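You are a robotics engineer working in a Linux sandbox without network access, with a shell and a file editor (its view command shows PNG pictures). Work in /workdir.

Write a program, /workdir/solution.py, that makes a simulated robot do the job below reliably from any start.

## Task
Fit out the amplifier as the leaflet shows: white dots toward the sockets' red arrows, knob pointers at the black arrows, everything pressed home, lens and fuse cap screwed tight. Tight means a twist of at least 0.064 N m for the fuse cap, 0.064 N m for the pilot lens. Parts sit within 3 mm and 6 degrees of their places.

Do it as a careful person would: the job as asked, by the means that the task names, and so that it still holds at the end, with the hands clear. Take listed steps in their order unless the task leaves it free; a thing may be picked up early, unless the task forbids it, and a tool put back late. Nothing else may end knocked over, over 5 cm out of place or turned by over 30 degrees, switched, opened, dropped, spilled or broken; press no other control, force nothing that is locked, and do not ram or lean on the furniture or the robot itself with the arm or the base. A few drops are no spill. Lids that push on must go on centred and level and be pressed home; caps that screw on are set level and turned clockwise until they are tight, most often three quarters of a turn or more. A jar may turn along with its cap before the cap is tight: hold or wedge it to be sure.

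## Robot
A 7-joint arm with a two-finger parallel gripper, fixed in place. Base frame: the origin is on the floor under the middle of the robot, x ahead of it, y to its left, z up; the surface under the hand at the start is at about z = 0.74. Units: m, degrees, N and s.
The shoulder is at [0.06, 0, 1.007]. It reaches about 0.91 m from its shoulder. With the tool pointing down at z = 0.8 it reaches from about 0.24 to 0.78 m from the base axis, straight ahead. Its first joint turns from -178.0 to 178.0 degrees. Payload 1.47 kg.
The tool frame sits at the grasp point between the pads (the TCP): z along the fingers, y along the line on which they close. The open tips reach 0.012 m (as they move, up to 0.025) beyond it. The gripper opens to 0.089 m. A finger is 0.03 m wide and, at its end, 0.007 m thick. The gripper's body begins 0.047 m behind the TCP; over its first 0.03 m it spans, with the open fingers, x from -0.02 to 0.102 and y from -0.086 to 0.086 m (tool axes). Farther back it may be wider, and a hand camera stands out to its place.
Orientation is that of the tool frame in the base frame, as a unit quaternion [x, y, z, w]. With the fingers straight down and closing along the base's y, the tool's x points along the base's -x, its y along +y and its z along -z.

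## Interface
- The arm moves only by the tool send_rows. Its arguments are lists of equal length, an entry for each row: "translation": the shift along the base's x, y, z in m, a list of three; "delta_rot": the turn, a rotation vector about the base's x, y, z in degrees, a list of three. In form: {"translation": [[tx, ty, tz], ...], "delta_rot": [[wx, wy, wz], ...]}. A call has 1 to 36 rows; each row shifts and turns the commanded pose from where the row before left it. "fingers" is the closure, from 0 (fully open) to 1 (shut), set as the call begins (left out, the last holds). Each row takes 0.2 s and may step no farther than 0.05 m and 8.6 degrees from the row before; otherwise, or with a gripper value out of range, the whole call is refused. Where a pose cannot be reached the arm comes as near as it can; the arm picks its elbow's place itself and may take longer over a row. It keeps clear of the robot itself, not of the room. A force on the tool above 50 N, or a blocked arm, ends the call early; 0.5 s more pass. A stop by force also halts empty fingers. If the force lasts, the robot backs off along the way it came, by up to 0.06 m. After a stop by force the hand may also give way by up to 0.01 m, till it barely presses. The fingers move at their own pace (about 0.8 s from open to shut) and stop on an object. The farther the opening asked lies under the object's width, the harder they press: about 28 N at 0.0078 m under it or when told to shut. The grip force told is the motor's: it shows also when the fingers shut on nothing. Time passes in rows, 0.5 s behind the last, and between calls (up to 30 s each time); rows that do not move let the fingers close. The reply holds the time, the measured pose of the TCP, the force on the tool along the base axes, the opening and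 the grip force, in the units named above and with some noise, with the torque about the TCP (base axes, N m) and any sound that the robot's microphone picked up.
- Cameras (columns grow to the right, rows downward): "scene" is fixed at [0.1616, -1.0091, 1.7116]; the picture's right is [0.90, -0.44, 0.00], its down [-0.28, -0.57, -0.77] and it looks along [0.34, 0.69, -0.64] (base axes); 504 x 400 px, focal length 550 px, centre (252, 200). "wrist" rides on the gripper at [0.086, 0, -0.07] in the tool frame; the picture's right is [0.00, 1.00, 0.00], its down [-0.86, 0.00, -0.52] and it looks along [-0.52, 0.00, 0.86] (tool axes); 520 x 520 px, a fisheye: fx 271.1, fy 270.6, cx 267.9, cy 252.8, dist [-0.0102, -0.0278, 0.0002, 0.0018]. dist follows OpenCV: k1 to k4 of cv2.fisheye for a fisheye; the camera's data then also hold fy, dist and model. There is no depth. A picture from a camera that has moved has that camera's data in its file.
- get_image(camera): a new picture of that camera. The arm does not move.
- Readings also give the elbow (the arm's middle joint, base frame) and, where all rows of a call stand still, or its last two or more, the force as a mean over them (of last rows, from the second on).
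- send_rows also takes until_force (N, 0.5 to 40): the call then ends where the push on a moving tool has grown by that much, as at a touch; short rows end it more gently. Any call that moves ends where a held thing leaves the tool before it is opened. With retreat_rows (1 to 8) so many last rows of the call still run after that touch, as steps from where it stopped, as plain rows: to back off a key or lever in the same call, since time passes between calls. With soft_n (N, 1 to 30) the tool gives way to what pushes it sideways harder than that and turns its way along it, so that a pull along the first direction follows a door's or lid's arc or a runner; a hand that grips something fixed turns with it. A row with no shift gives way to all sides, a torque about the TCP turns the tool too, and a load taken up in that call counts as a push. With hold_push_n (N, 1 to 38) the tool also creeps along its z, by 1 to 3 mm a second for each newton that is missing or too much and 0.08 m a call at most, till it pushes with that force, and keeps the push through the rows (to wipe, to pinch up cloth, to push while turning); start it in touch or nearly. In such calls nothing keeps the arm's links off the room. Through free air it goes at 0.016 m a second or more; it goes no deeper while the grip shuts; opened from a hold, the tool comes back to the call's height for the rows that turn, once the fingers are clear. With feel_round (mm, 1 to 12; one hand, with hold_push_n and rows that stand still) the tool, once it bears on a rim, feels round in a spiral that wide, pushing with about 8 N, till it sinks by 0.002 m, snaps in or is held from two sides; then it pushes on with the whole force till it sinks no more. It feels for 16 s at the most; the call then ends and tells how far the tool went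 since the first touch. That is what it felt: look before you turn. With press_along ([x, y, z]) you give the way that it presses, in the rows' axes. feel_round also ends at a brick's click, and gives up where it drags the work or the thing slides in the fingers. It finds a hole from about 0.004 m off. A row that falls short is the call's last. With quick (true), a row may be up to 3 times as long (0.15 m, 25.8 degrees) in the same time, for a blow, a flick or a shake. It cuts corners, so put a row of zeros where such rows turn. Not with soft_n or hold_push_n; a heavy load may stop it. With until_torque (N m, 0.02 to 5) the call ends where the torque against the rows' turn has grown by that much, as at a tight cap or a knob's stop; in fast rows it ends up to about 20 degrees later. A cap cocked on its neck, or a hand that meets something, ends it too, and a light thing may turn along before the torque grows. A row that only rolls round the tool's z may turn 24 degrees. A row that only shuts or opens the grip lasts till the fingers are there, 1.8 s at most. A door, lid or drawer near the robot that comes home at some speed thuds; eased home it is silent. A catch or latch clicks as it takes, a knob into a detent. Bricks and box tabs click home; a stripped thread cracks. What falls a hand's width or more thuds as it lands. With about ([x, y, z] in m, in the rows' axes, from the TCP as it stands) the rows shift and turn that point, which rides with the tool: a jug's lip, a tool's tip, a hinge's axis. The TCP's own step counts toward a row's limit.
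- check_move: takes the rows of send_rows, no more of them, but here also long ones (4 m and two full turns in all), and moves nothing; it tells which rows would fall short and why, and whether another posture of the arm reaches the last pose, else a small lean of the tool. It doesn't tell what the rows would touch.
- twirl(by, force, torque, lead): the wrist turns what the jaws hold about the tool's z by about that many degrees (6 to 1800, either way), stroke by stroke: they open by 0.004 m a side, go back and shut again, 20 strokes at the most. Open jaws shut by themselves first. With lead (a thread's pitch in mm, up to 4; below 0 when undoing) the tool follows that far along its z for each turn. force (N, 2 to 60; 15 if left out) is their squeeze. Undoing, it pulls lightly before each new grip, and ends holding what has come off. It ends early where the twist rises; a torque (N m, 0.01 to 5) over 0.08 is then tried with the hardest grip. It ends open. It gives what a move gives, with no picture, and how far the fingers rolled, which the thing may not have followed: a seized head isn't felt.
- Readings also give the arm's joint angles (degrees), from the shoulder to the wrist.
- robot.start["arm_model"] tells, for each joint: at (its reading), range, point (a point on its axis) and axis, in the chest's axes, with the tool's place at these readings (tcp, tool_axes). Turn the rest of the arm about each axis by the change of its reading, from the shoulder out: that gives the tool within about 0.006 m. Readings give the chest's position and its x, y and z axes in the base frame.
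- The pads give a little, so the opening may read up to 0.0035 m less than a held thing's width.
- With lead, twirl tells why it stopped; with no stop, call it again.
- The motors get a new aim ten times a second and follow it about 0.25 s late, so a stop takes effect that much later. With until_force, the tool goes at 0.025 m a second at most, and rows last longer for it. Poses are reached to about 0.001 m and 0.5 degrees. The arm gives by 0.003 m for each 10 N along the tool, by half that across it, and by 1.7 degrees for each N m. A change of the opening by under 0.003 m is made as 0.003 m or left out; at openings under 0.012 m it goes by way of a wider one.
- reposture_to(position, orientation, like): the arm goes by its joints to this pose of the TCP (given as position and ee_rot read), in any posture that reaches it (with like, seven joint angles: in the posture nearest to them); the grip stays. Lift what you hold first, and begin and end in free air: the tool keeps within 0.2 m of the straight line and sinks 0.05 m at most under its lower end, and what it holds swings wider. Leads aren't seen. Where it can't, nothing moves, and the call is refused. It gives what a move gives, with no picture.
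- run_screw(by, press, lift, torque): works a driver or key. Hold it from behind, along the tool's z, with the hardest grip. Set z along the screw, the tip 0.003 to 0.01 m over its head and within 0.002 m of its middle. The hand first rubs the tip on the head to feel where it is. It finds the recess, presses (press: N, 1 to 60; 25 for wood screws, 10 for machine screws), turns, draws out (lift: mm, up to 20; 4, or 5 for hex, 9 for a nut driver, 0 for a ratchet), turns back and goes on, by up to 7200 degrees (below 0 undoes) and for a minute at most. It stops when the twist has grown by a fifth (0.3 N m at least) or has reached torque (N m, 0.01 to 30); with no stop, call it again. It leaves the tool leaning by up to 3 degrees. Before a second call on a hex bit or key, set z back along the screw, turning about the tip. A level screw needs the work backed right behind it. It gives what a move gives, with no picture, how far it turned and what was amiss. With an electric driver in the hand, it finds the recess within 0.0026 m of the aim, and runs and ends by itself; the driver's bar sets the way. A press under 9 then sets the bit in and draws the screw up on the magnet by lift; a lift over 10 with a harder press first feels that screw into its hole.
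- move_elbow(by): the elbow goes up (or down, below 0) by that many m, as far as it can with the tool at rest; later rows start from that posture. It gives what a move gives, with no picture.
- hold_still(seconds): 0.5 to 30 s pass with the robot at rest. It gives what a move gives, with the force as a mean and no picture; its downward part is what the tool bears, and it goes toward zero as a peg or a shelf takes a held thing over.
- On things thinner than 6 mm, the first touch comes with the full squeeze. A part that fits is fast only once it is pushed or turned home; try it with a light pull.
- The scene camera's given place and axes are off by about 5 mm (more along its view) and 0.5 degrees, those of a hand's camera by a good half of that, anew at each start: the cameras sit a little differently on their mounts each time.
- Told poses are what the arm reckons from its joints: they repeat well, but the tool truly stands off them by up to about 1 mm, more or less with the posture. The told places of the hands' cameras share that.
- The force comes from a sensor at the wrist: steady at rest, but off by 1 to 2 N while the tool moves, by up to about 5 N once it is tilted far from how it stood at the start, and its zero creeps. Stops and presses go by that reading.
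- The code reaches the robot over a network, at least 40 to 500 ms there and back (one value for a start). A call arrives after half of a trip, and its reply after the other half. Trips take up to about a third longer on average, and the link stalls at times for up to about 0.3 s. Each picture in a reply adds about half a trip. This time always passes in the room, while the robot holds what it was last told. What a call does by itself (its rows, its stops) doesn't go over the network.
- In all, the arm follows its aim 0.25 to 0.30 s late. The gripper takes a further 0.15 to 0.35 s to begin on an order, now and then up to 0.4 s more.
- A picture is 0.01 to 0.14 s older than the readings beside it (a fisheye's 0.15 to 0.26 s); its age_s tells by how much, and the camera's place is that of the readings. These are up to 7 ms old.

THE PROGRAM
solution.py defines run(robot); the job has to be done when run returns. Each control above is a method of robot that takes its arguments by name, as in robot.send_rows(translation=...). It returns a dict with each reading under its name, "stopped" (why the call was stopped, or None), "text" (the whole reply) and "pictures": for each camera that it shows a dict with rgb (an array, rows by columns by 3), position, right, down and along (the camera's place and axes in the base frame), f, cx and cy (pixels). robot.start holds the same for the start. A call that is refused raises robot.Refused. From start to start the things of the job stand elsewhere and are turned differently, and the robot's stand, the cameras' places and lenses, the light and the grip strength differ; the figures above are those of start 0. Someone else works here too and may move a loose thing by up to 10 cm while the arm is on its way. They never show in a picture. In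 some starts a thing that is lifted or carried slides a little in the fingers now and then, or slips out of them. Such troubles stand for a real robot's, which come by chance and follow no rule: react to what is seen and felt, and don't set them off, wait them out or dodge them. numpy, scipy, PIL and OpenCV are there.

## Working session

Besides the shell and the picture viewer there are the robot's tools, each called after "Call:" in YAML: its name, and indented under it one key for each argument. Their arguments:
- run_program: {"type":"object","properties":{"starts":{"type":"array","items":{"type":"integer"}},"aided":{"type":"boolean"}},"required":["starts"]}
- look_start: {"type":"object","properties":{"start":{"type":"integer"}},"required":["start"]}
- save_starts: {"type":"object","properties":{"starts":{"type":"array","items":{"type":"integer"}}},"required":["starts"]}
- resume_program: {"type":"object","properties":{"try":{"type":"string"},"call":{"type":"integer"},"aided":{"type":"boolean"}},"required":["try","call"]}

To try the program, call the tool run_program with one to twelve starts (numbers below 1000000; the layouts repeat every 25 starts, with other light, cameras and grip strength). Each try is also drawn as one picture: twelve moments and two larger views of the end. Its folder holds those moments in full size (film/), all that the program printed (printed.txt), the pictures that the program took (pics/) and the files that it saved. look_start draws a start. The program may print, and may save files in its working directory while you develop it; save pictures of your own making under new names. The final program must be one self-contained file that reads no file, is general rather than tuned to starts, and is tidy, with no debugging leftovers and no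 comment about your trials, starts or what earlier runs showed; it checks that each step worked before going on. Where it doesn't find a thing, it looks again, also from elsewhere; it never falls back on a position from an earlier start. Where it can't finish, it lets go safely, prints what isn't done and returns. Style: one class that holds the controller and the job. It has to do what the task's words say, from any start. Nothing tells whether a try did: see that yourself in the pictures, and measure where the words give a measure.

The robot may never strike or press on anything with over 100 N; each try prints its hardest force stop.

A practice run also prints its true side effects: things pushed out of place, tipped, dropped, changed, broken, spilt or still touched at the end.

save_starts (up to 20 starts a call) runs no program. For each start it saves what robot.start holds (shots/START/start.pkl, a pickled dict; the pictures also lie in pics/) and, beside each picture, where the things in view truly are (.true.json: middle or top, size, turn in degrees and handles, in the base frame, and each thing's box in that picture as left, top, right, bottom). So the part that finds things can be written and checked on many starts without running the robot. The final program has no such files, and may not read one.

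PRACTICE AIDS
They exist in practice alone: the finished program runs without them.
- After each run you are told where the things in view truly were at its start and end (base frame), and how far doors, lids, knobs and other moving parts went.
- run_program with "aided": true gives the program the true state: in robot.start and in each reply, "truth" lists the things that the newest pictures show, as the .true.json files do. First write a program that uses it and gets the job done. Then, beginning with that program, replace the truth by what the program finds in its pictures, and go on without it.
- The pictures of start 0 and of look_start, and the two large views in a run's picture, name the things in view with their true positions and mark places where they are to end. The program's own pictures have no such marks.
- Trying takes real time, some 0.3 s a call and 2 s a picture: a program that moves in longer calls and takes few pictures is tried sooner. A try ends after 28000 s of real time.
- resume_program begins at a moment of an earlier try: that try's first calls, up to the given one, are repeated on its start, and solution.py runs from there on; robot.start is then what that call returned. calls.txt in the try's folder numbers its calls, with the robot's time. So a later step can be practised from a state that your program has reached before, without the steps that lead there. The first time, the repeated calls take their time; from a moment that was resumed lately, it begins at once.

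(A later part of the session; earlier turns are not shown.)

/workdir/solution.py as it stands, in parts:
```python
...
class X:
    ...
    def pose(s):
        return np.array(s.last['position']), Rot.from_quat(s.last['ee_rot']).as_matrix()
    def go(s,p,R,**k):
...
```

View /workdir/tmp/sheet.png

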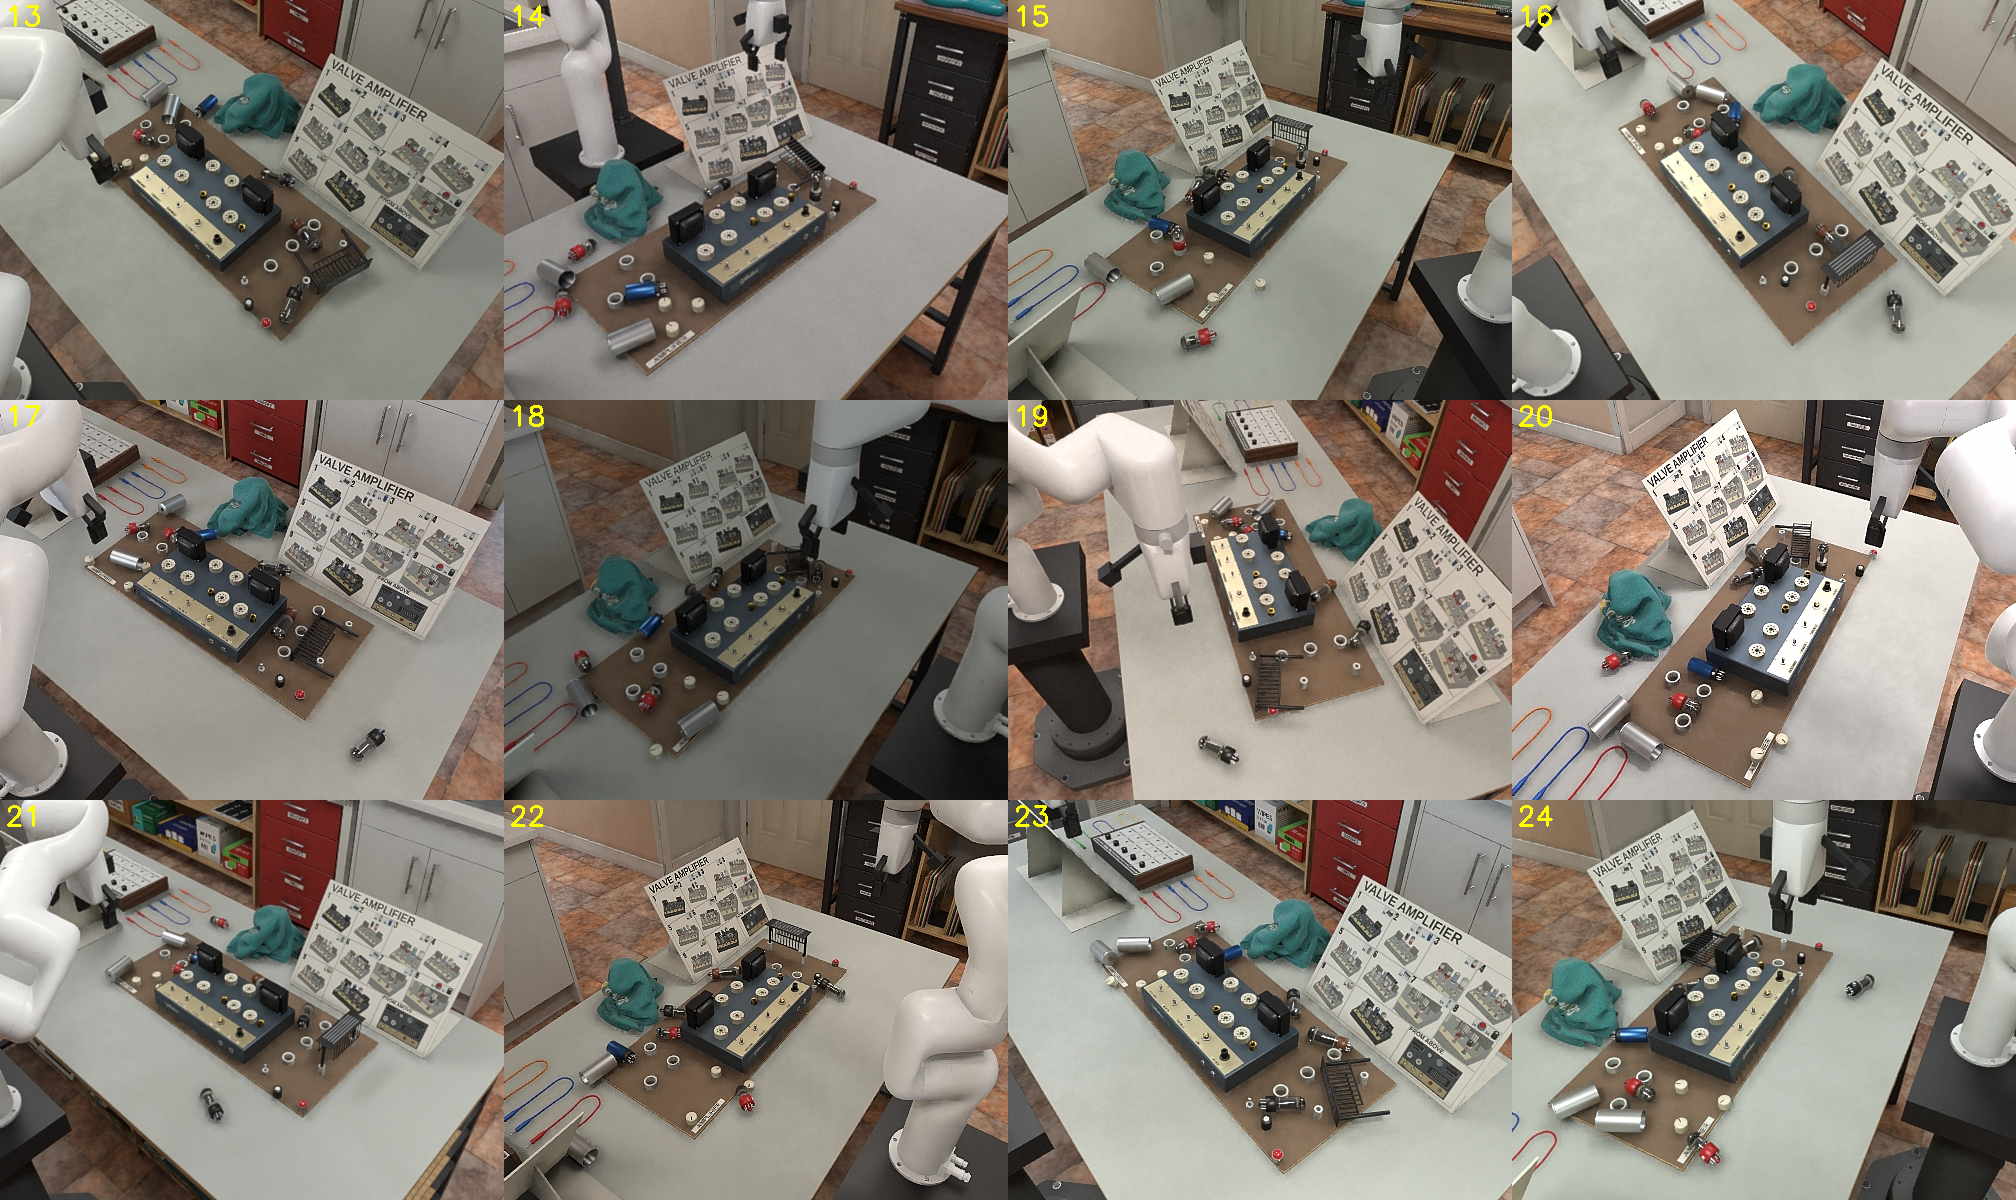

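```bash
cd /workdir
cat > kin_test.py <<'E'
import numpy as np,pickle
from scipy.spatial.transform import Rotation as Rot
np.set_printoptions(precision=4,suppress=True)
for s in (0,1,14):
    d=pickle.load(open(f'shots/{s}/start.pkl','rb')); m=d['arm_model']
    P=np.array(m['point']);A=np.array(m['axis']);A/=np.linalg.norm(A,axis=1)[:,None];at=np.array(m['at'])
    # to zero config
    R=np.eye(3);t=np.zeros(3);P0=[];A0=[]
    for i in range(7):
        P0.append(R@P[i]+t);A0.append(R@A[i])
        Q=Rot.from_rotvec(-A0[-1]*at[i],degrees=True).as_matrix()
        R=Q@R;t=Q@(t-P0[-1])+P0[-1]
    print(np.hstack([P0,A0]));print(R@m['tcp']+t);print(R@np.array(m['tool_axes']).T)
E
python3 kin_test.py
```

```text
[[ 0.06    0.      0.      0.      0.      1.    ]
 [ 0.06    0.      0.     -0.0001  1.      0.    ]
 [ 0.0601  0.      0.293   0.      0.      1.    ]
 [ 0.1126 -0.      0.293  -0.0001  1.     -0.    ]
 [ 0.0351 -0.      0.6356  0.0001 -0.      1.    ]
 [ 0.0351 -0.      0.6356 -0.0002  1.      0.    ]
 [-0.0408 -0.      0.7326 -0.     -0.0001  1.    ]]
[-0.0409 -0.      0.8824]
[[-1.      0.0001 -0.    ]
 [-0.0001 -1.     -0.0001]
 [-0.     -0.0001  1.    ]]
[[ 0.06    0.      0.      0.      0.      1.    ]
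 [ 0.06    0.      0.      0.0001  1.      0.    ]
 [ 0.06    0.      0.293  -0.0001 -0.      1.    ]
 [ 0.1125 -0.      0.293   0.0001  1.     -0.    ]
 [ 0.035   0.      0.6355 -0.0001  0.      1.    ]
 [ 0.035   0.      0.6355  0.      1.      0.    ]
 [-0.041   0.0001  0.7325 -0.0002 -0.      1.    ]]
[-0.0411  0.0001  0.8823]
[[-1.     -0.0001 -0.0002]
 [ 0.0001 -1.     -0.    ]
 [-0.0002 -0.      1.    ]]
[[ 0.06    0.      0.      0.      0.      1.    ]
 [ 0.06    0.      0.     -0.0001  1.      0.    ]
 [ 0.06    0.      0.293  -0.      0.      1.    ]
 [ 0.1125  0.      0.293   0.      1.      0.    ]
 [ 0.0351 -0.      0.6354  0.0001 -0.0001  1.    ]
 [ 0.0351 -0.      0.6354  0.0001  1.      0.0001]
 [-0.041  -0.      0.7324  0.     -0.      1.    ]]
[-0.041  -0.      0.8822]
[[-1.     -0.0002  0.    ]
 [ 0.0002 -1.     -0.    ]
 [ 0.     -0.      1.    ]]
```

```bash
cd /workdir; mkdir -p src; cat > src/base0.py <<'E'
import numpy as np, pickle, time, cv2
from scipy.spatial.transform import Rotation as Rot
np.set_printoptions(precision=4,suppress=True,linewidth=160)
DOWN = np.array([[-1.,0,0],[0,1,0],[0,0,-1]])
def rz(a): return Rot.from_euler('z',a,degrees=True).as_matrix()
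def ry(a): return Rot.from_euler('y',a,degrees=True).as_matrix()
def rx(a): return Rot.from_euler('x',a,degrees=True).as_matrix()
JP=np.array([[.06,0,0],[.06,0,0],[.06,0,.293],[.1125,0,.293],[.035,0,.6355],[.035,0,.6355],[-.041,0,.7325],[-.041,0,.8823]])
LO=np.radians([-175,-116,-175,-3,-175,-95,-175]);HI=np.radians([175,118,175,181,175,178,175])
def fk(q):
    q=np.atleast_2d(q);n=len(q)
    R=np.tile(np.eye(3),(n,1,1));p=np.tile(JP[0]+[0,0,1.007],(n,1));P=[];A=[]
    for i in range(7):
        c,s=np.cos(q[:,i])[:,None],np.sin(q[:,i])[:,None]
        P.append(p)
        x,y,z=R[:,:,0],R[:,:,1],R[:,:,2]
        if i%2==0: A.append(z);R=np.stack([c*x+s*y,c*y-s*x,z],2)
        else: A.append(y);R=np.stack([c*x-s*z,y,s*x+c*z],2)
        p=p+R@(JP[i+1]-JP[i])
    return p,R*[-1,-1,1],np.stack(P,1),np.stack(A,1)
def ik(p,R,q,it=60,null=0.1):
    q=np.array(np.atleast_2d(q),float)
    for k in range(it):
        t,T,P,A=fk(q)
        e=np.hstack([p-t,0.2*Rot.from_matrix(R@T.transpose(0,2,1)).as_rotvec()])
        J=np.concatenate([np.cross(A,t[:,None]-P),0.2*A],2).transpose(0,2,1)
        g=np.zeros_like(q)
        if k<it-10: g[:,2]=-null*q[:,2]*3
        y=np.linalg.solve(J@J.transpose(0,2,1)+1e-4*np.eye(6),(e-(J@g[...,None])[...,0])[...,None])
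        dq=g+(J.transpose(0,2,1)@y)[...,0]
        dq/=np.maximum(1,np.abs(dq).max(1)/0.35)[:,None]
        q=q+dq
        q[:,6]=(q[:,6]+np.pi)%(2*np.pi)-np.pi
        q=np.clip(q,LO,HI)
    return q,np.linalg.norm(e,axis=1)
def natural(p,R):
    az=np.arctan2(p[1],p[0]-.06)
    seeds=np.array([[az,.4,0,1.2,a,1.3,b] for a in (0,1,-1) for b in (-2.,0,2.)])
    q,e=ik(np.array(p),R,seeds)
    c=e*1000+np.abs(q[:,2])+0.1*np.abs(q[:,4])
    i=np.argmin(c);return q[i],e[i]
class X:
    def __init__(s,robot):
        s.r=robot; s.last=robot.start; s.log=[]; s.T={}; s.note(robot.start)
    def note(s,o):
        if o.get('truth'): s.truth=o['truth']
    def pose(s):
        return np.array(s.last['position']), Rot.from_quat(s.last['ee_rot']).as_matrix()
    def show(s,tag):
        l=s.last
        print(tag,'t',l['clock'],'p',l['position'],'F',l['force'],'M',l['moment'],'w',l['grip_width'],l['finger_force'],'stop',l['stopped'],[x for x in l['text'].split('\n') if x.split(':')[0] not in ('clock','position','ee_rot','force','moment','grip_width','finger_force','joint angles','elbow','chest position','chest axes',"joints allow a turn about the tool's z of")] or '')
    def go(s,p,R=None,step=0.04,rstep=8,still=0,**k):
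        p0,R0=s.pose()
        if R is None: R=R0
        w=Rot.from_matrix(R@R0.T).as_rotvec(degrees=True); d=np.array(p)-p0
        n=int(min(36-still,max(1,np.ceil(np.linalg.norm(d)/step),np.ceil(np.linalg.norm(w)/rstep))))
        z=[[0.,0.,0.]]*still
        s.last=s.r.send_rows(translation=[list(d/n)]*n+z,delta_rot=[list(w/n)]*n+z,**k)
        p1,R1=s.pose()
        s.show('go err %s %.2f'%(np.round((p1-p)*1000,1),Rot.from_matrix(R1@R.T).magnitude()*57.3))
    def grip(s,w,n=4):
        s.last=s.r.send_rows(translation=[[0,0,0]]*n,delta_rot=[[0,0,0]]*n,fingers=float(np.clip(1-w/0.089,0,1)))
        s.show('grip %.4f'%w)
    def jump(s,p,R):
        q,e=natural(p,R)
        if e>1e-3: print('unreachable',p,e);return False
        try: s.last=s.r.reposture_to(position=[float(v) for v in p],orientation=Rot.from_matrix(R).as_quat().tolist(),like=np.degrees(q).tolist())
        except s.r.Refused as ex: print('refused',ex);return False
        p1,R1=s.pose()
        s.show('jump err %s %.2f q %s got %s'%(np.round((p1-p)*1000,1),Rot.from_matrix(R1@R.T).magnitude()*57.3,np.degrees(q).round(),s.last['joint angles']))
        return True
    def snap(s,name,cam='wrist'):
        s.last=s.r.hold_still(seconds=0.5)
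        o=s.r.get_image(camera=cam); s.note(o)
        s.log.append((name,dict(o),{k:v for k,v in s.last.items()}))
        pickle.dump(s.log,open('log.pkl','wb'))
    def tell(s,name):
        for t in s.truth:
            if name in t['name']: print('   TRUE',t)
E
cat src/base0.py - > solution.py <<'E'
def run(robot):
    x=X(robot)
    t0=time.time()
    x.jump([0.55,-0.02,1.05],DOWN); x.snap('over')
    T=[t for t in x.truth if t['name'] not in('amplifier chassis','brown kit board') and 'lead' not in t['name'] and 'leaflet' not in t['name']]
    T.sort(key=lambda t:t['centre'][1])
    for i,t in enumerate(T):
        c=np.array(t['centre'])
        u=c[:2]-[.06,0];u/=np.linalg.norm(u);R=rz(np.degrees(np.arctan2(u[1],u[0])))@DOWN
        h=0.905 if (c[0]>0.66 and abs(c[1]+0.02)<0.25) or 'guard' in t['name'] else 0.87
        p=np.r_[c[:2]+u*0.03,0.95]
        if x.jump(p,R):
            x.go(np.r_[p[:2],h],R); x.snap('%d_%s'%(i,t['name'].replace(' ','_')))
            x.go(p,R)
    print('real',time.time()-t0, time.time())
E
```

```text
(no output)
```

Call:
run_program:
  starts: [0,5,12]
  aided: true

```text
start 0: the program ran to its end; ended at 2 s after 2 calls; force stops 0; side effects: none; picture: runs/005_start0/film.png
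truly, at the start (base frame, m): plug-in capacitor middle [0.704, 0.145, 0.765], turned 27.0 degrees; rectifier valve middle [0.696, 0.062, 0.766], turned 23.0 degrees; preamp valve middle [0.756, 0.225, 0.762], turned -95.0 degrees; preamp valve middle [0.658, 0.264, 0.763], turned -31.0 degrees; power valve middle [0.706, -0.017, 0.763], turned 64.0 degrees; power valve middle [0.555, -0.245, 0.794], turned -80.0 degrees; valve shield middle [0.524, 0.308, 0.768], turned 122.0 degrees; valve shield middle [0.674, 0.337, 0.766], turned 123.0 degrees; valve guard middle [0.686, -0.322, 0.77], turned -60.0 degrees; fuse cap middle [0.526, -0.304, 0.76], turned 91.0 degrees; pilot lens middle [0.515, -0.381, 0.753], turned -43.0 degrees; pointer knob middle [0.55, 0.19, 0.756], turned -65.0 degrees; pointer knob middle [0.492, 0.19, 0.756], turned -130.0 degrees; pointer knob middle [0.492, 0.245, 0.756], turned -80.0 degrees; amplifier chassis middle [0.565, -0.02, 0.809], turned -90.0 degrees; brown kit board middle [0.605, -0.02, 0.757], turned -90.0 degrees
truly, at the end (base frame, m): plug-in capacitor middle [0.704, 0.145, 0.765], turned 27.0 degrees; rectifier valve middle [0.696, 0.062, 0.766], turned 23.0 degrees; preamp valve middle [0.756, 0.225, 0.762], turned -95.0 degrees; preamp valve middle [0.658, 0.264, 0.763], turned -31.0 degrees; power valve middle [0.706, -0.017, 0.763], turned 64.0 degrees; power valve middle [0.555, -0.245, 0.794], turned -80.0 degrees; valve shield middle [0.524, 0.308, 0.768], turned 122.0 degrees; valve shield middle [0.674, 0.337, 0.766], turned 123.0 degrees; valve guard middle [0.686, -0.322, 0.77], turned -60.0 degrees; fuse cap middle [0.526, -0.304, 0.76], turned 91.0 degrees; pilot lens middle [0.515, -0.381, 0.753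], turned -43.0 degrees; pointer knob middle [0.55, 0.19, 0.756], turned -65.0 degrees; pointer knob middle [0.492, 0.19, 0.756], turned -130.0 degrees; pointer knob middle [0.492, 0.245, 0.756], turned -80.0 degrees; amplifier chassis middle [0.565, -0.02, 0.809], turned -90.0 degrees; brown kit board middle [0.605, -0.02, 0.757], turned -90.0 degrees
unreachable [0.55, -0.02, 1.05] 0.009216592916559895
unreachable [ 0.538  -0.4003  0.95  ] 0.008326903726908981
unreachable [ 0.7127 -0.3357  0.95  ] 0.03245052295947846
unreachable [ 0.5511 -0.3204  0.95  ] 0.009873287947957665
unreachable [ 0.5819 -0.2583  0.95  ] 0.010108738464122255
unreachable [ 0.736  -0.0178  0.95  ] 0.008737665462309014
unreachable [0.7259 0.0649 0.95  ] 0.008363816316499833
unreachable [0.7333 0.1516 0.95  ] 0.010329829651804198
unreachable [0.578  0.2008 0.95  ] 0.011921857319104627
unreachable [0.5195 0.2021 0.95  ] 0.016033987959975658
unreachable [0.7845 0.2342 0.95  ] 0.05139074082348019
unreachable [0.5181 0.2598 0.95  ] 0.014206035280510483
unreachable [0.6854 0.2761 0.95  ] 0.009375905532272626
unreachable [0.549  0.3246 0.95  ] 0.009843677783430725
unreachable [0.7003 0.3514 0.95  ] 0.030672477422987395
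real 2.1934354305267334 1798603285.8829603

start 5: the program ran to its end; ended at 2 s after 2 calls; force stops 0; side effects: none; picture: runs/005_start5/film.png
truly, at the start (base frame, m): plug-in capacitor middle [0.585, 0.258, 0.765], turned -179.0 degrees; rectifier valve middle [0.706, -0.214, 0.766], turned 163.0 degrees; preamp valve middle [0.65, 0.241, 0.763], turned 65.0 degrees; preamp valve middle [0.687, 0.274, 0.763], turned 165.0 degrees; power valve middle [0.689, -0.149, 0.763], turned -174.0 degrees; power valve middle [0.529, -0.228, 0.763], turned 126.0 degrees; valve shield middle [0.699, 0.326, 0.767], turned -115.0 degrees; valve shield middle [0.42, 0.485, 0.76], turned 105.0 degrees; valve guard middle [0.61, -0.33, 0.77], turned 7.0 degrees; fuse cap middle [0.464, -0.283, 0.76], turned -176.0 degrees; pilot lens middle [0.403, -0.273, 0.75], turned 35.0 degrees; pointer knob middle [0.537, 0.184, 0.756], turned -93.0 degrees; pointer knob middle [0.441, 0.109, 0.749], turned 178.0 degrees; pointer knob middle [0.492, 0.245, 0.756], turned -80.0 degrees; amplifier chassis middle [0.565, -0.02, 0.809], turned -90.0 degrees; brown kit board middle [0.605, -0.02, 0.757], turned -90.0 degrees
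truly, at the end (base frame, m): plug-in capacitor middle [0.585, 0.258, 0.765], turned -179.0 degrees; rectifier valve middle [0.706, -0.214, 0.766], turned 163.0 degrees; preamp valve middle [0.65, 0.241, 0.763], turned 65.0 degrees; preamp valve middle [0.687, 0.274, 0.763], turned 165.0 degrees; power valve middle [0.689, -0.149, 0.763], turned -174.0 degrees; power valve middle [0.529, -0.228, 0.763], turned 126.0 degrees; valve shield middle [0.699, 0.326, 0.767], turned -115.0 degrees; valve shield middle [0.42, 0.485, 0.76], turned 105.0 degrees; valve guard middle [0.61, -0.33, 0.77], turned 7.0 degrees; fuse cap middle [0.464, -0.283, 0.76], turned -176.0 degrees; pilot lens middle [0.403, -0.273, 0.75], turned 35.0 degrees; pointer knob middle [0.537, 0.184, 0.756], turned -93.0 degrees; pointer knob middle [0.441, 0.109, 0.749], turned 178.0 degrees; pointer knob middle [0.492, 0.245, 0.756], turned -80.0 degrees; amplifier chassis middle [0.565, -0.02, 0.809], turned -90.0 degrees; brown kit board middle [0.605, -0.02, 0.757], turned -90.0 degrees
unreachable [0.55, -0.02, 1.05] 0.009216592916559895
unreachable [ 0.6357 -0.3454  0.95  ] 0.008468180132948677
unreachable [ 0.4886 -0.3002  0.95  ] 0.014474210716373673
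unreachable [ 0.4265 -0.2917  0.95  ] 0.017380565270616988
unreachable [ 0.556  -0.2411  0.95  ] 0.012230743576034082
unreachable [ 0.7345 -0.2234  0.95  ] 0.01854667116977188
unreachable [ 0.7182 -0.1559  0.95  ] 0.008749734468267935
unreachable [0.4698 0.1173 0.95  ] 0.015737200747542566
unreachable [0.565  0.1948 0.95  ] 0.013033018016570154
unreachable [0.6778 0.2523 0.95  ] 0.008299837825369945
unreachable [0.5181 0.2598 0.95  ] 0.014206035280510483
unreachable [0.6119 0.2712 0.95  ] 0.008580631416118993
unreachable [0.7145 0.286  0.95  ] 0.020800184297324522
unreachable [0.7257 0.3396 0.95  ] 0.04110838025631869
unreachable [0.4379 0.5091 0.95  ] 0.0081041232865874
real 2.1339383125305176 1798603285.5668297

start 12: the program ran to its end; ended at 2 s after 2 calls; force stops 0; side effects: none; picture: runs/005_start12/film.png
truly, at the start (base frame, m): plug-in capacitor middle [0.7, 0.205, 0.789], turned -102.0 degrees; rectifier valve middle [0.718, -0.07, 0.766], turned 161.0 degrees; preamp valve middle [0.703, 0.142, 0.763], turned 169.0 degrees; preamp valve middle [0.625, 0.28, 0.784], turned -105.0 degrees; power valve middle [0.625, -0.245, 0.794], turned -108.0 degrees; power valve middle [0.555, -0.205, 0.763], turned 82.0 degrees; valve shield middle [0.614, 0.352, 0.765], turned 22.0 degrees; valve shield middle [0.683, 0.306, 0.767], turned -131.0 degrees; valve guard middle [0.7, -0.341, 0.77], turned -61.0 degrees; fuse cap middle [0.5, -0.295, 0.76], turned 104.0 degrees; pilot lens middle [0.49, -0.332, 0.757], turned -90.0 degrees; pointer knob middle [0.561, 0.171, 0.756], turned -156.0 degrees; pointer knob middle [0.447, 0.208, 0.753], turned 150.0 degrees; pointer knob middle [0.496, 0.343, 0.749], turned 162.0 degrees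; amplifier chassis middle [0.565, -0.02, 0.809], turned -90.0 degrees; brown kit board middle [0.605, -0.02, 0.757], turned -90.0 degrees
truly, at the end (base frame, m): plug-in capacitor middle [0.7, 0.205, 0.789], turned -102.0 degrees; rectifier valve middle [0.718, -0.07, 0.766], turned 161.0 degrees; preamp valve middle [0.703, 0.142, 0.763], turned 169.0 degrees; preamp valve middle [0.625, 0.28, 0.784], turned -105.0 degrees; power valve middle [0.625, -0.245, 0.794], turned -108.0 degrees; power valve middle [0.555, -0.205, 0.763], turned 82.0 degrees; valve shield middle [0.614, 0.352, 0.765], turned 22.0 degrees; valve shield middle [0.683, 0.306, 0.767], turned -131.0 degrees; valve guard middle [0.7, -0.341, 0.77], turned -61.0 degrees; fuse cap middle [0.5, -0.295, 0.76], turned 104.0 degrees; pilot lens middle [0.49, -0.332, 0.757], turned -90.0 degrees; pointer knob middle [0.561, 0.171, 0.756], turned -156.0 degrees; pointer knob middle [0.447, 0.208, 0.753], turned 150.0 degrees; pointer knob middle [0.496, 0.343, 0.749], turned 162.0 degrees; amplifier chassis middle [0.565, -0.02, 0.809], turned -90.0 degrees; brown kit board middle [0.605, -0.02, 0.757], turned -90.0 degrees
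unreachable [0.55, -0.02, 1.05] 0.009216592916559895
unreachable [ 0.7265 -0.3551  0.95  ] 0.04537375719438712
unreachable [ 0.5137 -0.3503  0.95  ] 0.01067317338423681
unreachable [ 0.5249 -0.3117  0.95  ] 0.011610855871315225
unreachable [ 0.6525 -0.2569  0.95  ] 0.007992853607541813
unreachable [ 0.5827 -0.2165  0.95  ] 0.01117936743015947
unreachable [ 0.7478 -0.0732  0.95  ] 0.01068262218152737
unreachable [0.7323 0.1485 0.95  ] 0.010031091649069051
unreachable [0.5894 0.1807 0.95  ] 0.011637341865746345
unreachable [0.7286 0.2142 0.95  ] 0.014242617230778737
unreachable [0.4734 0.2222 0.95  ] 0.017370372135658674
unreachable [0.6519 0.2933 0.95  ] 0.008113337269353187
unreachable [0.7099 0.3192 0.95  ] 0.026732512164362315
unreachable [0.5196 0.3615 0.95  ] 0.009966769007907486
unreachable [0.6393 0.3681 0.95  ] 0.009707895336706122
real 2.30595326423645 1798603285.738125
```

```bash
cd /workdir
cat src/base0.py - > solution.py <<'E'
def run(robot):
    x=X(robot)
    t0=time.time()
    x.jump([0.55,-0.02,1.05],rz(180)@DOWN); x.snap('over')
    T=[t for t in x.truth if t['name'] not in('amplifier chassis','brown kit board') and 'lead' not in t['name'] and 'leaflet' not in t['name']]
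    T.sort(key=lambda t:t['centre'][1])
    for i,t in enumerate(T):
        c=np.array(t['centre'])
        u=c[:2]-[.06,0];u/=np.linalg.norm(u);R=rz(180+np.degrees(np.arctan2(u[1],u[0])))@DOWN
        h=0.905 if (c[0]>0.6 and abs(c[1]+0.02)<0.25) or 'guard' in t['name'] else 0.87
        p=np.r_[c[:2]-u*0.05,0.95]
        if x.jump(p,R):
            x.go(np.r_[p[:2],h],R); x.snap('%d_%s'%(i,t['name'].replace(' ','_')))
            x.go(p,R)
    print('real',time.time()-t0, time.time())
E
```

```text
(no output)
```

Call:
run_program:
  starts: [0,12]
  aided: true

```text
start 0: the program ran to its end; ended at 88 s after 73 calls; force stops 0; side effects: none; picture: runs/006_start0/film.png
truly, at the start (base frame, m): plug-in capacitor middle [0.704, 0.145, 0.765], turned 27.0 degrees; rectifier valve middle [0.696, 0.062, 0.766], turned 23.0 degrees; preamp valve middle [0.756, 0.225, 0.762], turned -95.0 degrees; preamp valve middle [0.658, 0.264, 0.763], turned -31.0 degrees; power valve middle [0.706, -0.017, 0.763], turned 64.0 degrees; power valve middle [0.555, -0.245, 0.794], turned -80.0 degrees; valve shield middle [0.524, 0.308, 0.768], turned 122.0 degrees; valve shield middle [0.674, 0.337, 0.766], turned 123.0 degrees; valve guard middle [0.686, -0.322, 0.77], turned -60.0 degrees; fuse cap middle [0.526, -0.304, 0.76], turned 91.0 degrees; pilot lens middle [0.515, -0.381, 0.753], turned -43.0 degrees; pointer knob middle [0.55, 0.19, 0.756], turned -65.0 degrees; pointer knob middle [0.492, 0.19, 0.756], turned -130.0 degrees; pointer knob middle [0.492, 0.245, 0.756], turned -80.0 degrees; amplifier chassis middle [0.565, -0.02, 0.809], turned -90.0 degrees; brown kit board middle [0.605, -0.02, 0.757], turned -90.0 degrees
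truly, at the end (base frame, m): plug-in capacitor middle [0.704, 0.145, 0.765], turned 27.0 degrees; rectifier valve middle [0.696, 0.062, 0.766], turned 23.0 degrees; preamp valve middle [0.756, 0.225, 0.762], turned -95.0 degrees; preamp valve middle [0.658, 0.264, 0.763], turned -31.0 degrees; power valve middle [0.706, -0.017, 0.763], turned 64.0 degrees; power valve middle [0.555, -0.245, 0.794], turned -80.0 degrees; valve shield middle [0.524, 0.308, 0.768], turned 122.0 degrees; valve shield middle [0.674, 0.337, 0.766], turned 123.0 degrees; valve guard middle [0.686, -0.322, 0.77], turned -60.0 degrees; fuse cap middle [0.526, -0.304, 0.76], turned 91.0 degrees; pilot lens middle [0.515, -0.381, 0.753], turned -43.0 degrees; pointer knob middle [0.55, 0.19, 0.756], turned -65.0 degrees; pointer knob middle [0.492, 0.19, 0.756], turned -130.0 degrees; pointer knob middle [0.492, 0.245, 0.756], turned -80.0 degrees; red patch lead middle [0.701, 0.427, 0.742]; blue patch lead middle [0.794, 0.427, 0.742]
None 
go err [-0.3  0.1 -0.2] 0.41 t 56.1 p [0.4459, 0.17, 0.9498] F [-0.2, -0.1, 0.1] M [0.01, -0.04, 0.0] w 0.0887 0.2 stop None 
jump err [-0.  -0.1 -0.4] 0.16 q [18. 49. -0. 47.  0. 84.  0.] got [18.2, 49.4, -0.8, 47.0, 0.7, 83.7, -0.2] t 58.7 p [0.7084, 0.2095, 0.9496] F [-0.6, 0.1, 0.3] M [0.0, -0.08, 0.0] w 0.0887 0.1 stop None 
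go err [0.3 0.3 1.3] 0.33 t 59.9 p [0.7087, 0.2099, 0.9063] F [0.0, -0.1, 0.3] M [0.01, 0.0, 0.01] w 0.0887 0.1 stop None 
go err [ 0.3 -0.1 -0.1] 0.18 t 62.6 p [0.7087, 0.2095, 0.9499] F [-0.6, 0.6, -0.3] M [-0.09, -0.08, 0.01] w 0.0887 0.1 stop None 
jump err [-0.1  0.5 -0.2] 0.34 q [ 30.  -3.  -0. 124.   0.  60.   0.] got [24.9, -3.4, 4.7, 123.8, 0.3, 59.4, -0.1] t 65.1 p [0.4484, 0.2208, 0.9498] F [-0.6, 0.1, 0.1] M [-0.01, -0.08, 0.0] w 0.0887 0.0 stop None 
go err [ 0.6 -0.  -0.7] 0.26 t 66.4 p [0.4491, 0.2203, 0.8693] F [-0.2, 0.2, 0.5] M [-0.03, -0.03, 0.01] w 0.0887 0.0 stop None 
go err [-0.7 -0.4 -0.1] 0.26 t 69.3 p [0.4478, 0.2199, 0.9499] F [-0.3, 0.2, 0.1] M [-0.04, -0.03, 0.01] w 0.0887 0.1 stop None 
jump err [ 0.3 -0.4 -0.5] 0.18 q [24. 27. -0. 84. -0. 69.  0.] got [21.6, 27.0, 2.8, 83.7, -1.3, 69.3, 0.6] t 71.0 p [0.6126, 0.2434, 0.9495] F [-0.7, 0.2, -0.4] M [-0.04, -0.1, 0.02] w 0.0887 0.1 stop None 
go err [-0.2  0.4  0.6] 0.18 t 72.2 p [0.6121, 0.2442, 0.8706] F [-0.2, 0.1, 0.3] M [-0.01, -0.03, 0.0] w 0.0887 0.0 stop None 
go err [0.6 0.9 0.4] 0.45 t 75.1 p [0.6129, 0.2447, 0.9504] F [-0.3, 0.0, 0.4] M [0.01, -0.06, 0.01] w 0.0887 0.1 stop None 
jump err [-0.   0.6 -0.5] 0.37 q [ 34.   8.   0. 110.   0.  62.   0.] got [28.6, 8.0, 5.3, 110.3, -1.0, 61.7, 1.0] t 76.7 p [0.4823, 0.2809, 0.9495] F [-0.1, 0.2, -0.2] M [-0.02, -0.02, 0.0] w 0.0887 0.1 stop None 
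go err [0.7 0.2 0.5] 0.25 t 77.9 p [0.483, 0.2805, 0.8705] F [0.5, 0.2, 0.7] M [-0.01, 0.07, 0.03] w 0.0887 0.1 stop None 
go err [ 0.4 -0.4 -0.5] 0.21 t 80.8 p [0.4827, 0.2799, 0.9495] F [-0.3, 0.1, -0.2] M [-0.02, -0.06, -0.01] w 0.0887 0.0 stop None 
jump err [-0.2  0.4 -0.6] 0.23 q [29. 38. -0. 65.  0. 76.  0.] got [29.0, 38.3, -0.3, 65.8, 0.2, 75.8, -0.2] t 83.5 p [0.63, 0.3133, 0.9494] F [-0.2, 0.4, 0.0] M [-0.06, -0.03, 0.0] w 0.0887 0.1 stop None 
go err [ 0.1 -0.3  2.7] 0.40 t 84.6 p [0.6303, 0.3126, 0.8727] F [-0.3, -0.2, 1.4] M [0.03, -0.05, -0.01] w 0.0887 0.0 stop None 
go err [ 0.3 -0.4 -0.6] 0.23 t 88.1 p [0.6305, 0.3125, 0.9494] F [-0.3, 0.2, 0.2] M [-0.04, -0.04, 0.01] w 0.0887 0.1 stop None 
real 75.6838116645813 1798603408.5764406

start 12: the program ran to its end; ended at 96 s after 73 calls; force stops 0; side effects: none; picture: runs/006_start12/film.png
truly, at the start (base frame, m): plug-in capacitor middle [0.7, 0.205, 0.789], turned -102.0 degrees; rectifier valve middle [0.718, -0.07, 0.766], turned 161.0 degrees; preamp valve middle [0.703, 0.142, 0.763], turned 169.0 degrees; preamp valve middle [0.625, 0.28, 0.784], turned -105.0 degrees; power valve middle [0.625, -0.245, 0.794], turned -108.0 degrees; power valve middle [0.555, -0.205, 0.763], turned 82.0 degrees; valve shield middle [0.614, 0.352, 0.765], turned 22.0 degrees; valve shield middle [0.683, 0.306, 0.767], turned -131.0 degrees; valve guard middle [0.7, -0.341, 0.77], turned -61.0 degrees; fuse cap middle [0.5, -0.295, 0.76], turned 104.0 degrees; pilot lens middle [0.49, -0.332, 0.757], turned -90.0 degrees; pointer knob middle [0.561, 0.171, 0.756], turned -156.0 degrees; pointer knob middle [0.447, 0.208, 0.753], turned 150.0 degrees; pointer knob middle [0.496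, 0.343, 0.749], turned 162.0 degrees; amplifier chassis middle [0.565, -0.02, 0.809], turned -90.0 degrees; brown kit board middle [0.605, -0.02, 0.757], turned -90.0 degrees
truly, at the end (base frame, m): plug-in capacitor middle [0.7, 0.205, 0.789], turned -102.0 degrees; rectifier valve middle [0.718, -0.07, 0.766], turned 161.0 degrees; preamp valve middle [0.703, 0.142, 0.763], turned 169.0 degrees; preamp valve middle [0.625, 0.28, 0.784], turned -105.0 degrees; valve shield middle [0.614, 0.352, 0.765], turned 22.0 degrees; valve shield middle [0.683, 0.306, 0.767], turned -131.0 degrees; valve guard middle [0.7, -0.341, 0.77], turned -61.0 degrees; fuse cap middle [0.5, -0.295, 0.76], turned 104.0 degrees; pointer knob middle [0.561, 0.171, 0.756], turned -156.0 degrees; pointer knob middle [0.447, 0.208, 0.753], turned 150.0 degrees; pointer knob middle [0.496, 0.343, 0.749], turned 162.0 degrees; red patch lead middle [0.701, 0.427, 0.742]; red plug middle [0.678, 0.516, 0.745], turned -179.0 degrees; red plug middle [0.722, 0.516, 0.745], turned -168.0 degrees; blue patch lead middle [0.794, 0.428, 0.742]; blue plug middle [0.773, 0.516, 0.745], turned -177.0 degrees
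p None 
go err [0.3 0.3 0.1] 0.18 t 62.1 p [0.6527, 0.19, 0.9501] F [-0.2, 0.2, -0.4] M [-0.01, -0.04, 0.0] w 0.0888 0.0 stop None 
jump err [-0.3  0.3 -0.2] 0.29 q [ 28. -14.  -0. 135.  -0.  59.   0.] got [28.6, -14.3, -0.3, 134.8, 0.1, 59.4, 0.2] t 64.2 p [0.4027, 0.1846, 0.9498] F [0.3, -0.1, -0.1] M [0.02, 0.04, -0.01] w 0.0888 0.1 stop None 
go err [-0.4 -0.6  0.2] 0.35 t 65.5 p [0.4026, 0.1837, 0.8702] F [0.2, -0.1, -0.1] M [0.01, 0.02, -0.01] w 0.0888 0.0 stop None 
go err [ 0.2 -0.1 -0.1] 0.47 t 68.4 p [0.4032, 0.1842, 0.9499] F [-0.4, -0.4, -0.3] M [0.07, -0.06, -0.01] w 0.0888 0.1 stop None 
jump err [ 0.5 -0.3  0.2] 0.38 q [26. 22. -0. 91.  0. 67.  0.] got [26.2, 22.4, 0.3, 90.3, -0.4, 67.5, 0.1] t 70.5 p [0.5807, 0.2575, 0.9502] F [0.0, 0.2, 0.2] M [-0.01, 0.0, 0.01] w 0.0888 0.0 stop None 
go err [-0.4  0.4  0. ] 0.29 t 71.8 p [0.5798, 0.2582, 0.87] F [0.1, 0.0, 0.2] M [0.0, 0.01, -0.01] w 0.0888 0.1 stop None 
go err [-0.1 -0.2  0.5] 0.33 t 74.9 p [0.5801, 0.2576, 0.9505] F [-0.2, 0.3, 0.1] M [-0.03, -0.04, 0.0] w 0.0888 0.0 stop None 
jump err [-0.1  0.  -0.8] 0.26 q [26. 37. -0. 68.  0. 75.  0.] got [25.5, 36.9, 0.9, 68.1, -0.3, 75.1, 0.2] t 76.4 p [0.638, 0.284, 0.9492] F [0.0, -0.3, -0.2] M [0.04, -0.01, -0.01] w 0.0888 0.0 stop None 
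go err [ 0.7 -0.4  1.9] 0.35 t 78.4 p [0.6388, 0.2836, 0.8719] F [0.1, 0.0, -0.1] M [0.01, 0.02, -0.01] w 0.0888 0.1 stop None 
go err [ 0.1  0.6 -1. ] 0.26 t 81.3 p [0.6382, 0.2846, 0.949] F [-0.1, -0.2, -0.5] M [0.03, -0.02, 0.0] w 0.0888 0.0 stop None 
jump err [0.1 0.1 0.1] 0.32 q [ 38.   8.  -0. 111.   0.  62.   0.] got [35.8, 7.5, 2.6, 110.8, -0.6, 61.6, 0.7] t 83.9 p [0.4568, 0.3122, 0.9501] F [0.2, -0.1, 0.2] M [0.02, 0.03, 0.0] w 0.0888 0.1 stop None 
go err [ 0.7  0.5 -0.2] 0.36 t 85.3 p [0.4574, 0.3126, 0.8698] F [0.5, -0.2, 0.3] M [0.03, 0.07, -0.01] w 0.0888 0.1 stop None 
go err [-0.2 -0.5  0. ] 0.29 t 88.5 p [0.4565, 0.3116, 0.95] F [-0.1, -0.2, -0.3] M [0.03, -0.03, -0.01] w 0.0888 0.0 stop None 
jump err [-0.8  0.4  0.5] 0.26 q [32. 28. -0. 83.  0. 70.  0.] got [31.6, 27.3, 1.2, 83.0, -0.5, 69.5, 0.2] t 90.8 p [0.571, 0.3256, 0.9505] F [0.2, -0.2, -0.2] M [0.03, 0.02, 0.0] w 0.0888 0.0 stop None 
go err [ 0.3 -0.3 -0.4] 0.45 t 92.4 p [0.5721, 0.3249, 0.8696] F [-0.1, -0.1, -0.1] M [0.02, -0.02, -0.01] w 0.0888 0.0 stop None 
go err [ 0.8 -0.1 -0.8] 0.50 t 96.3 p [0.5726, 0.3251, 0.9492] F [0.1, 0.0, -0.1] M [0.02, 0.01, -0.01] w 0.0888 0.1 stop None 
real 79.7466344833374 1798603412.6255322
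```

```bash
cd /workdir; cat > src/vt.py <<'E'
import numpy as np,cv2,pickle
def proj(c,P):
    d=np.asarray(P,float)-c['position']
    x,y,z=d@c['right'],d@c['down'],d@c['along']
    if c.get('model')!='fisheye': return np.stack([c['f']*x/z+c['cx'],c['f']*y/z+c['cy']],-1)
    r=np.hypot(x,y)+1e-12;t=np.arctan2(r,z);k=c['dist'];t2=t*t
    s=t*(1+t2*(k[0]+t2*(k[1]+t2*(k[2]+t2*k[3]))))/r
    return np.stack([c['f']*x*s+c['cx'],c['fy']*y*s+c['cy']],-1)
def ray(c,uv):
    uv=np.asarray(uv,float)
    x=(uv[...,0]-c['cx'])/c['f'];y=(uv[...,1]-c['cy'])/c.get('fy',c['f'])
    if c.get('model')=='fisheye':
        r=np.hypot(x,y)+1e-12;t=r.copy();k=c['dist']
        for _ in range(10):
            t2=t*t;t=r/(1+t2*(k[0]+t2*(k[1]+t2*(k[2]+t2*k[3]))))
        v=np.stack([x/r*np.sin(t),y/r*np.sin(t),np.cos(t)],-1)
    else:
        v=np.stack([x,y,np.ones_like(x)],-1);v/=np.linalg.norm(v,axis=-1,keepdims=True)
    return v@np.array([c['right'],c['down'],c['along']])
def plane(c,o,u,v,w,h,res):
    a=(np.arange(w)-(w-1)/2)*res;b=(np.arange(h)-(h-1)/2)*res
    P=np.asarray(o)+a[None,:,None]*np.asarray(u)+b[:,None,None]*np.asarray(v)
    m=proj(c,P).astype(np.float32)
    return cv2.remap(c['rgb'][:,:,::-1],m[...,0],m[...,1],cv2.INTER_CUBIC)
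def crop(c,o,size=0.12,n=400,up=(0,0,1)):
    d=np.asarray(o)-c['position'];d/=np.linalg.norm(d)
    u=np.cross(d,up);u/=np.linalg.norm(u);v=np.cross(d,u)
    return plane(c,o,u,v,n,n,size/n)
def tile(ims,k):
    while len(ims)%k: ims=ims+[np.zeros_like(ims[0])]
    return np.vstack([np.hstack(ims[i:i+k]) for i in range(0,len(ims),k)])
def label(im,t):
    im=np.ascontiguousarray(im);cv2.putText(im,str(t),(3,14),0,0.5,(0,255,255),1);return im
E
python3 - <<'E'
import sys;sys.path.insert(0,'src')
from vt import *
for r in ('006_start0','006_start12'):
    L=pickle.load(open(f'runs/{r}/log.pkl','rb'))
    T=[t for t in L[0][1]['truth'] if t['name'] not in('amplifier chassis','brown kit board') and 'lead' not in t['name'] and 'leaflet' not in t['name']]
    T.sort(key=lambda t:t['centre'][1])
    ims=[]
    for n,o,l in L[1:]:
        t=T[int(n.split('_')[0])]
        ims.append(label(crop(o['pictures']['wrist'],t['centre'],max(t['size'])*1.3+0.01,380),n+' %d %d'%(t['yaw'],t['tilt'])))
    cv2.imwrite(f'tmp/{r}.png',tile(ims,5))
E
```

```text
(no output)
```

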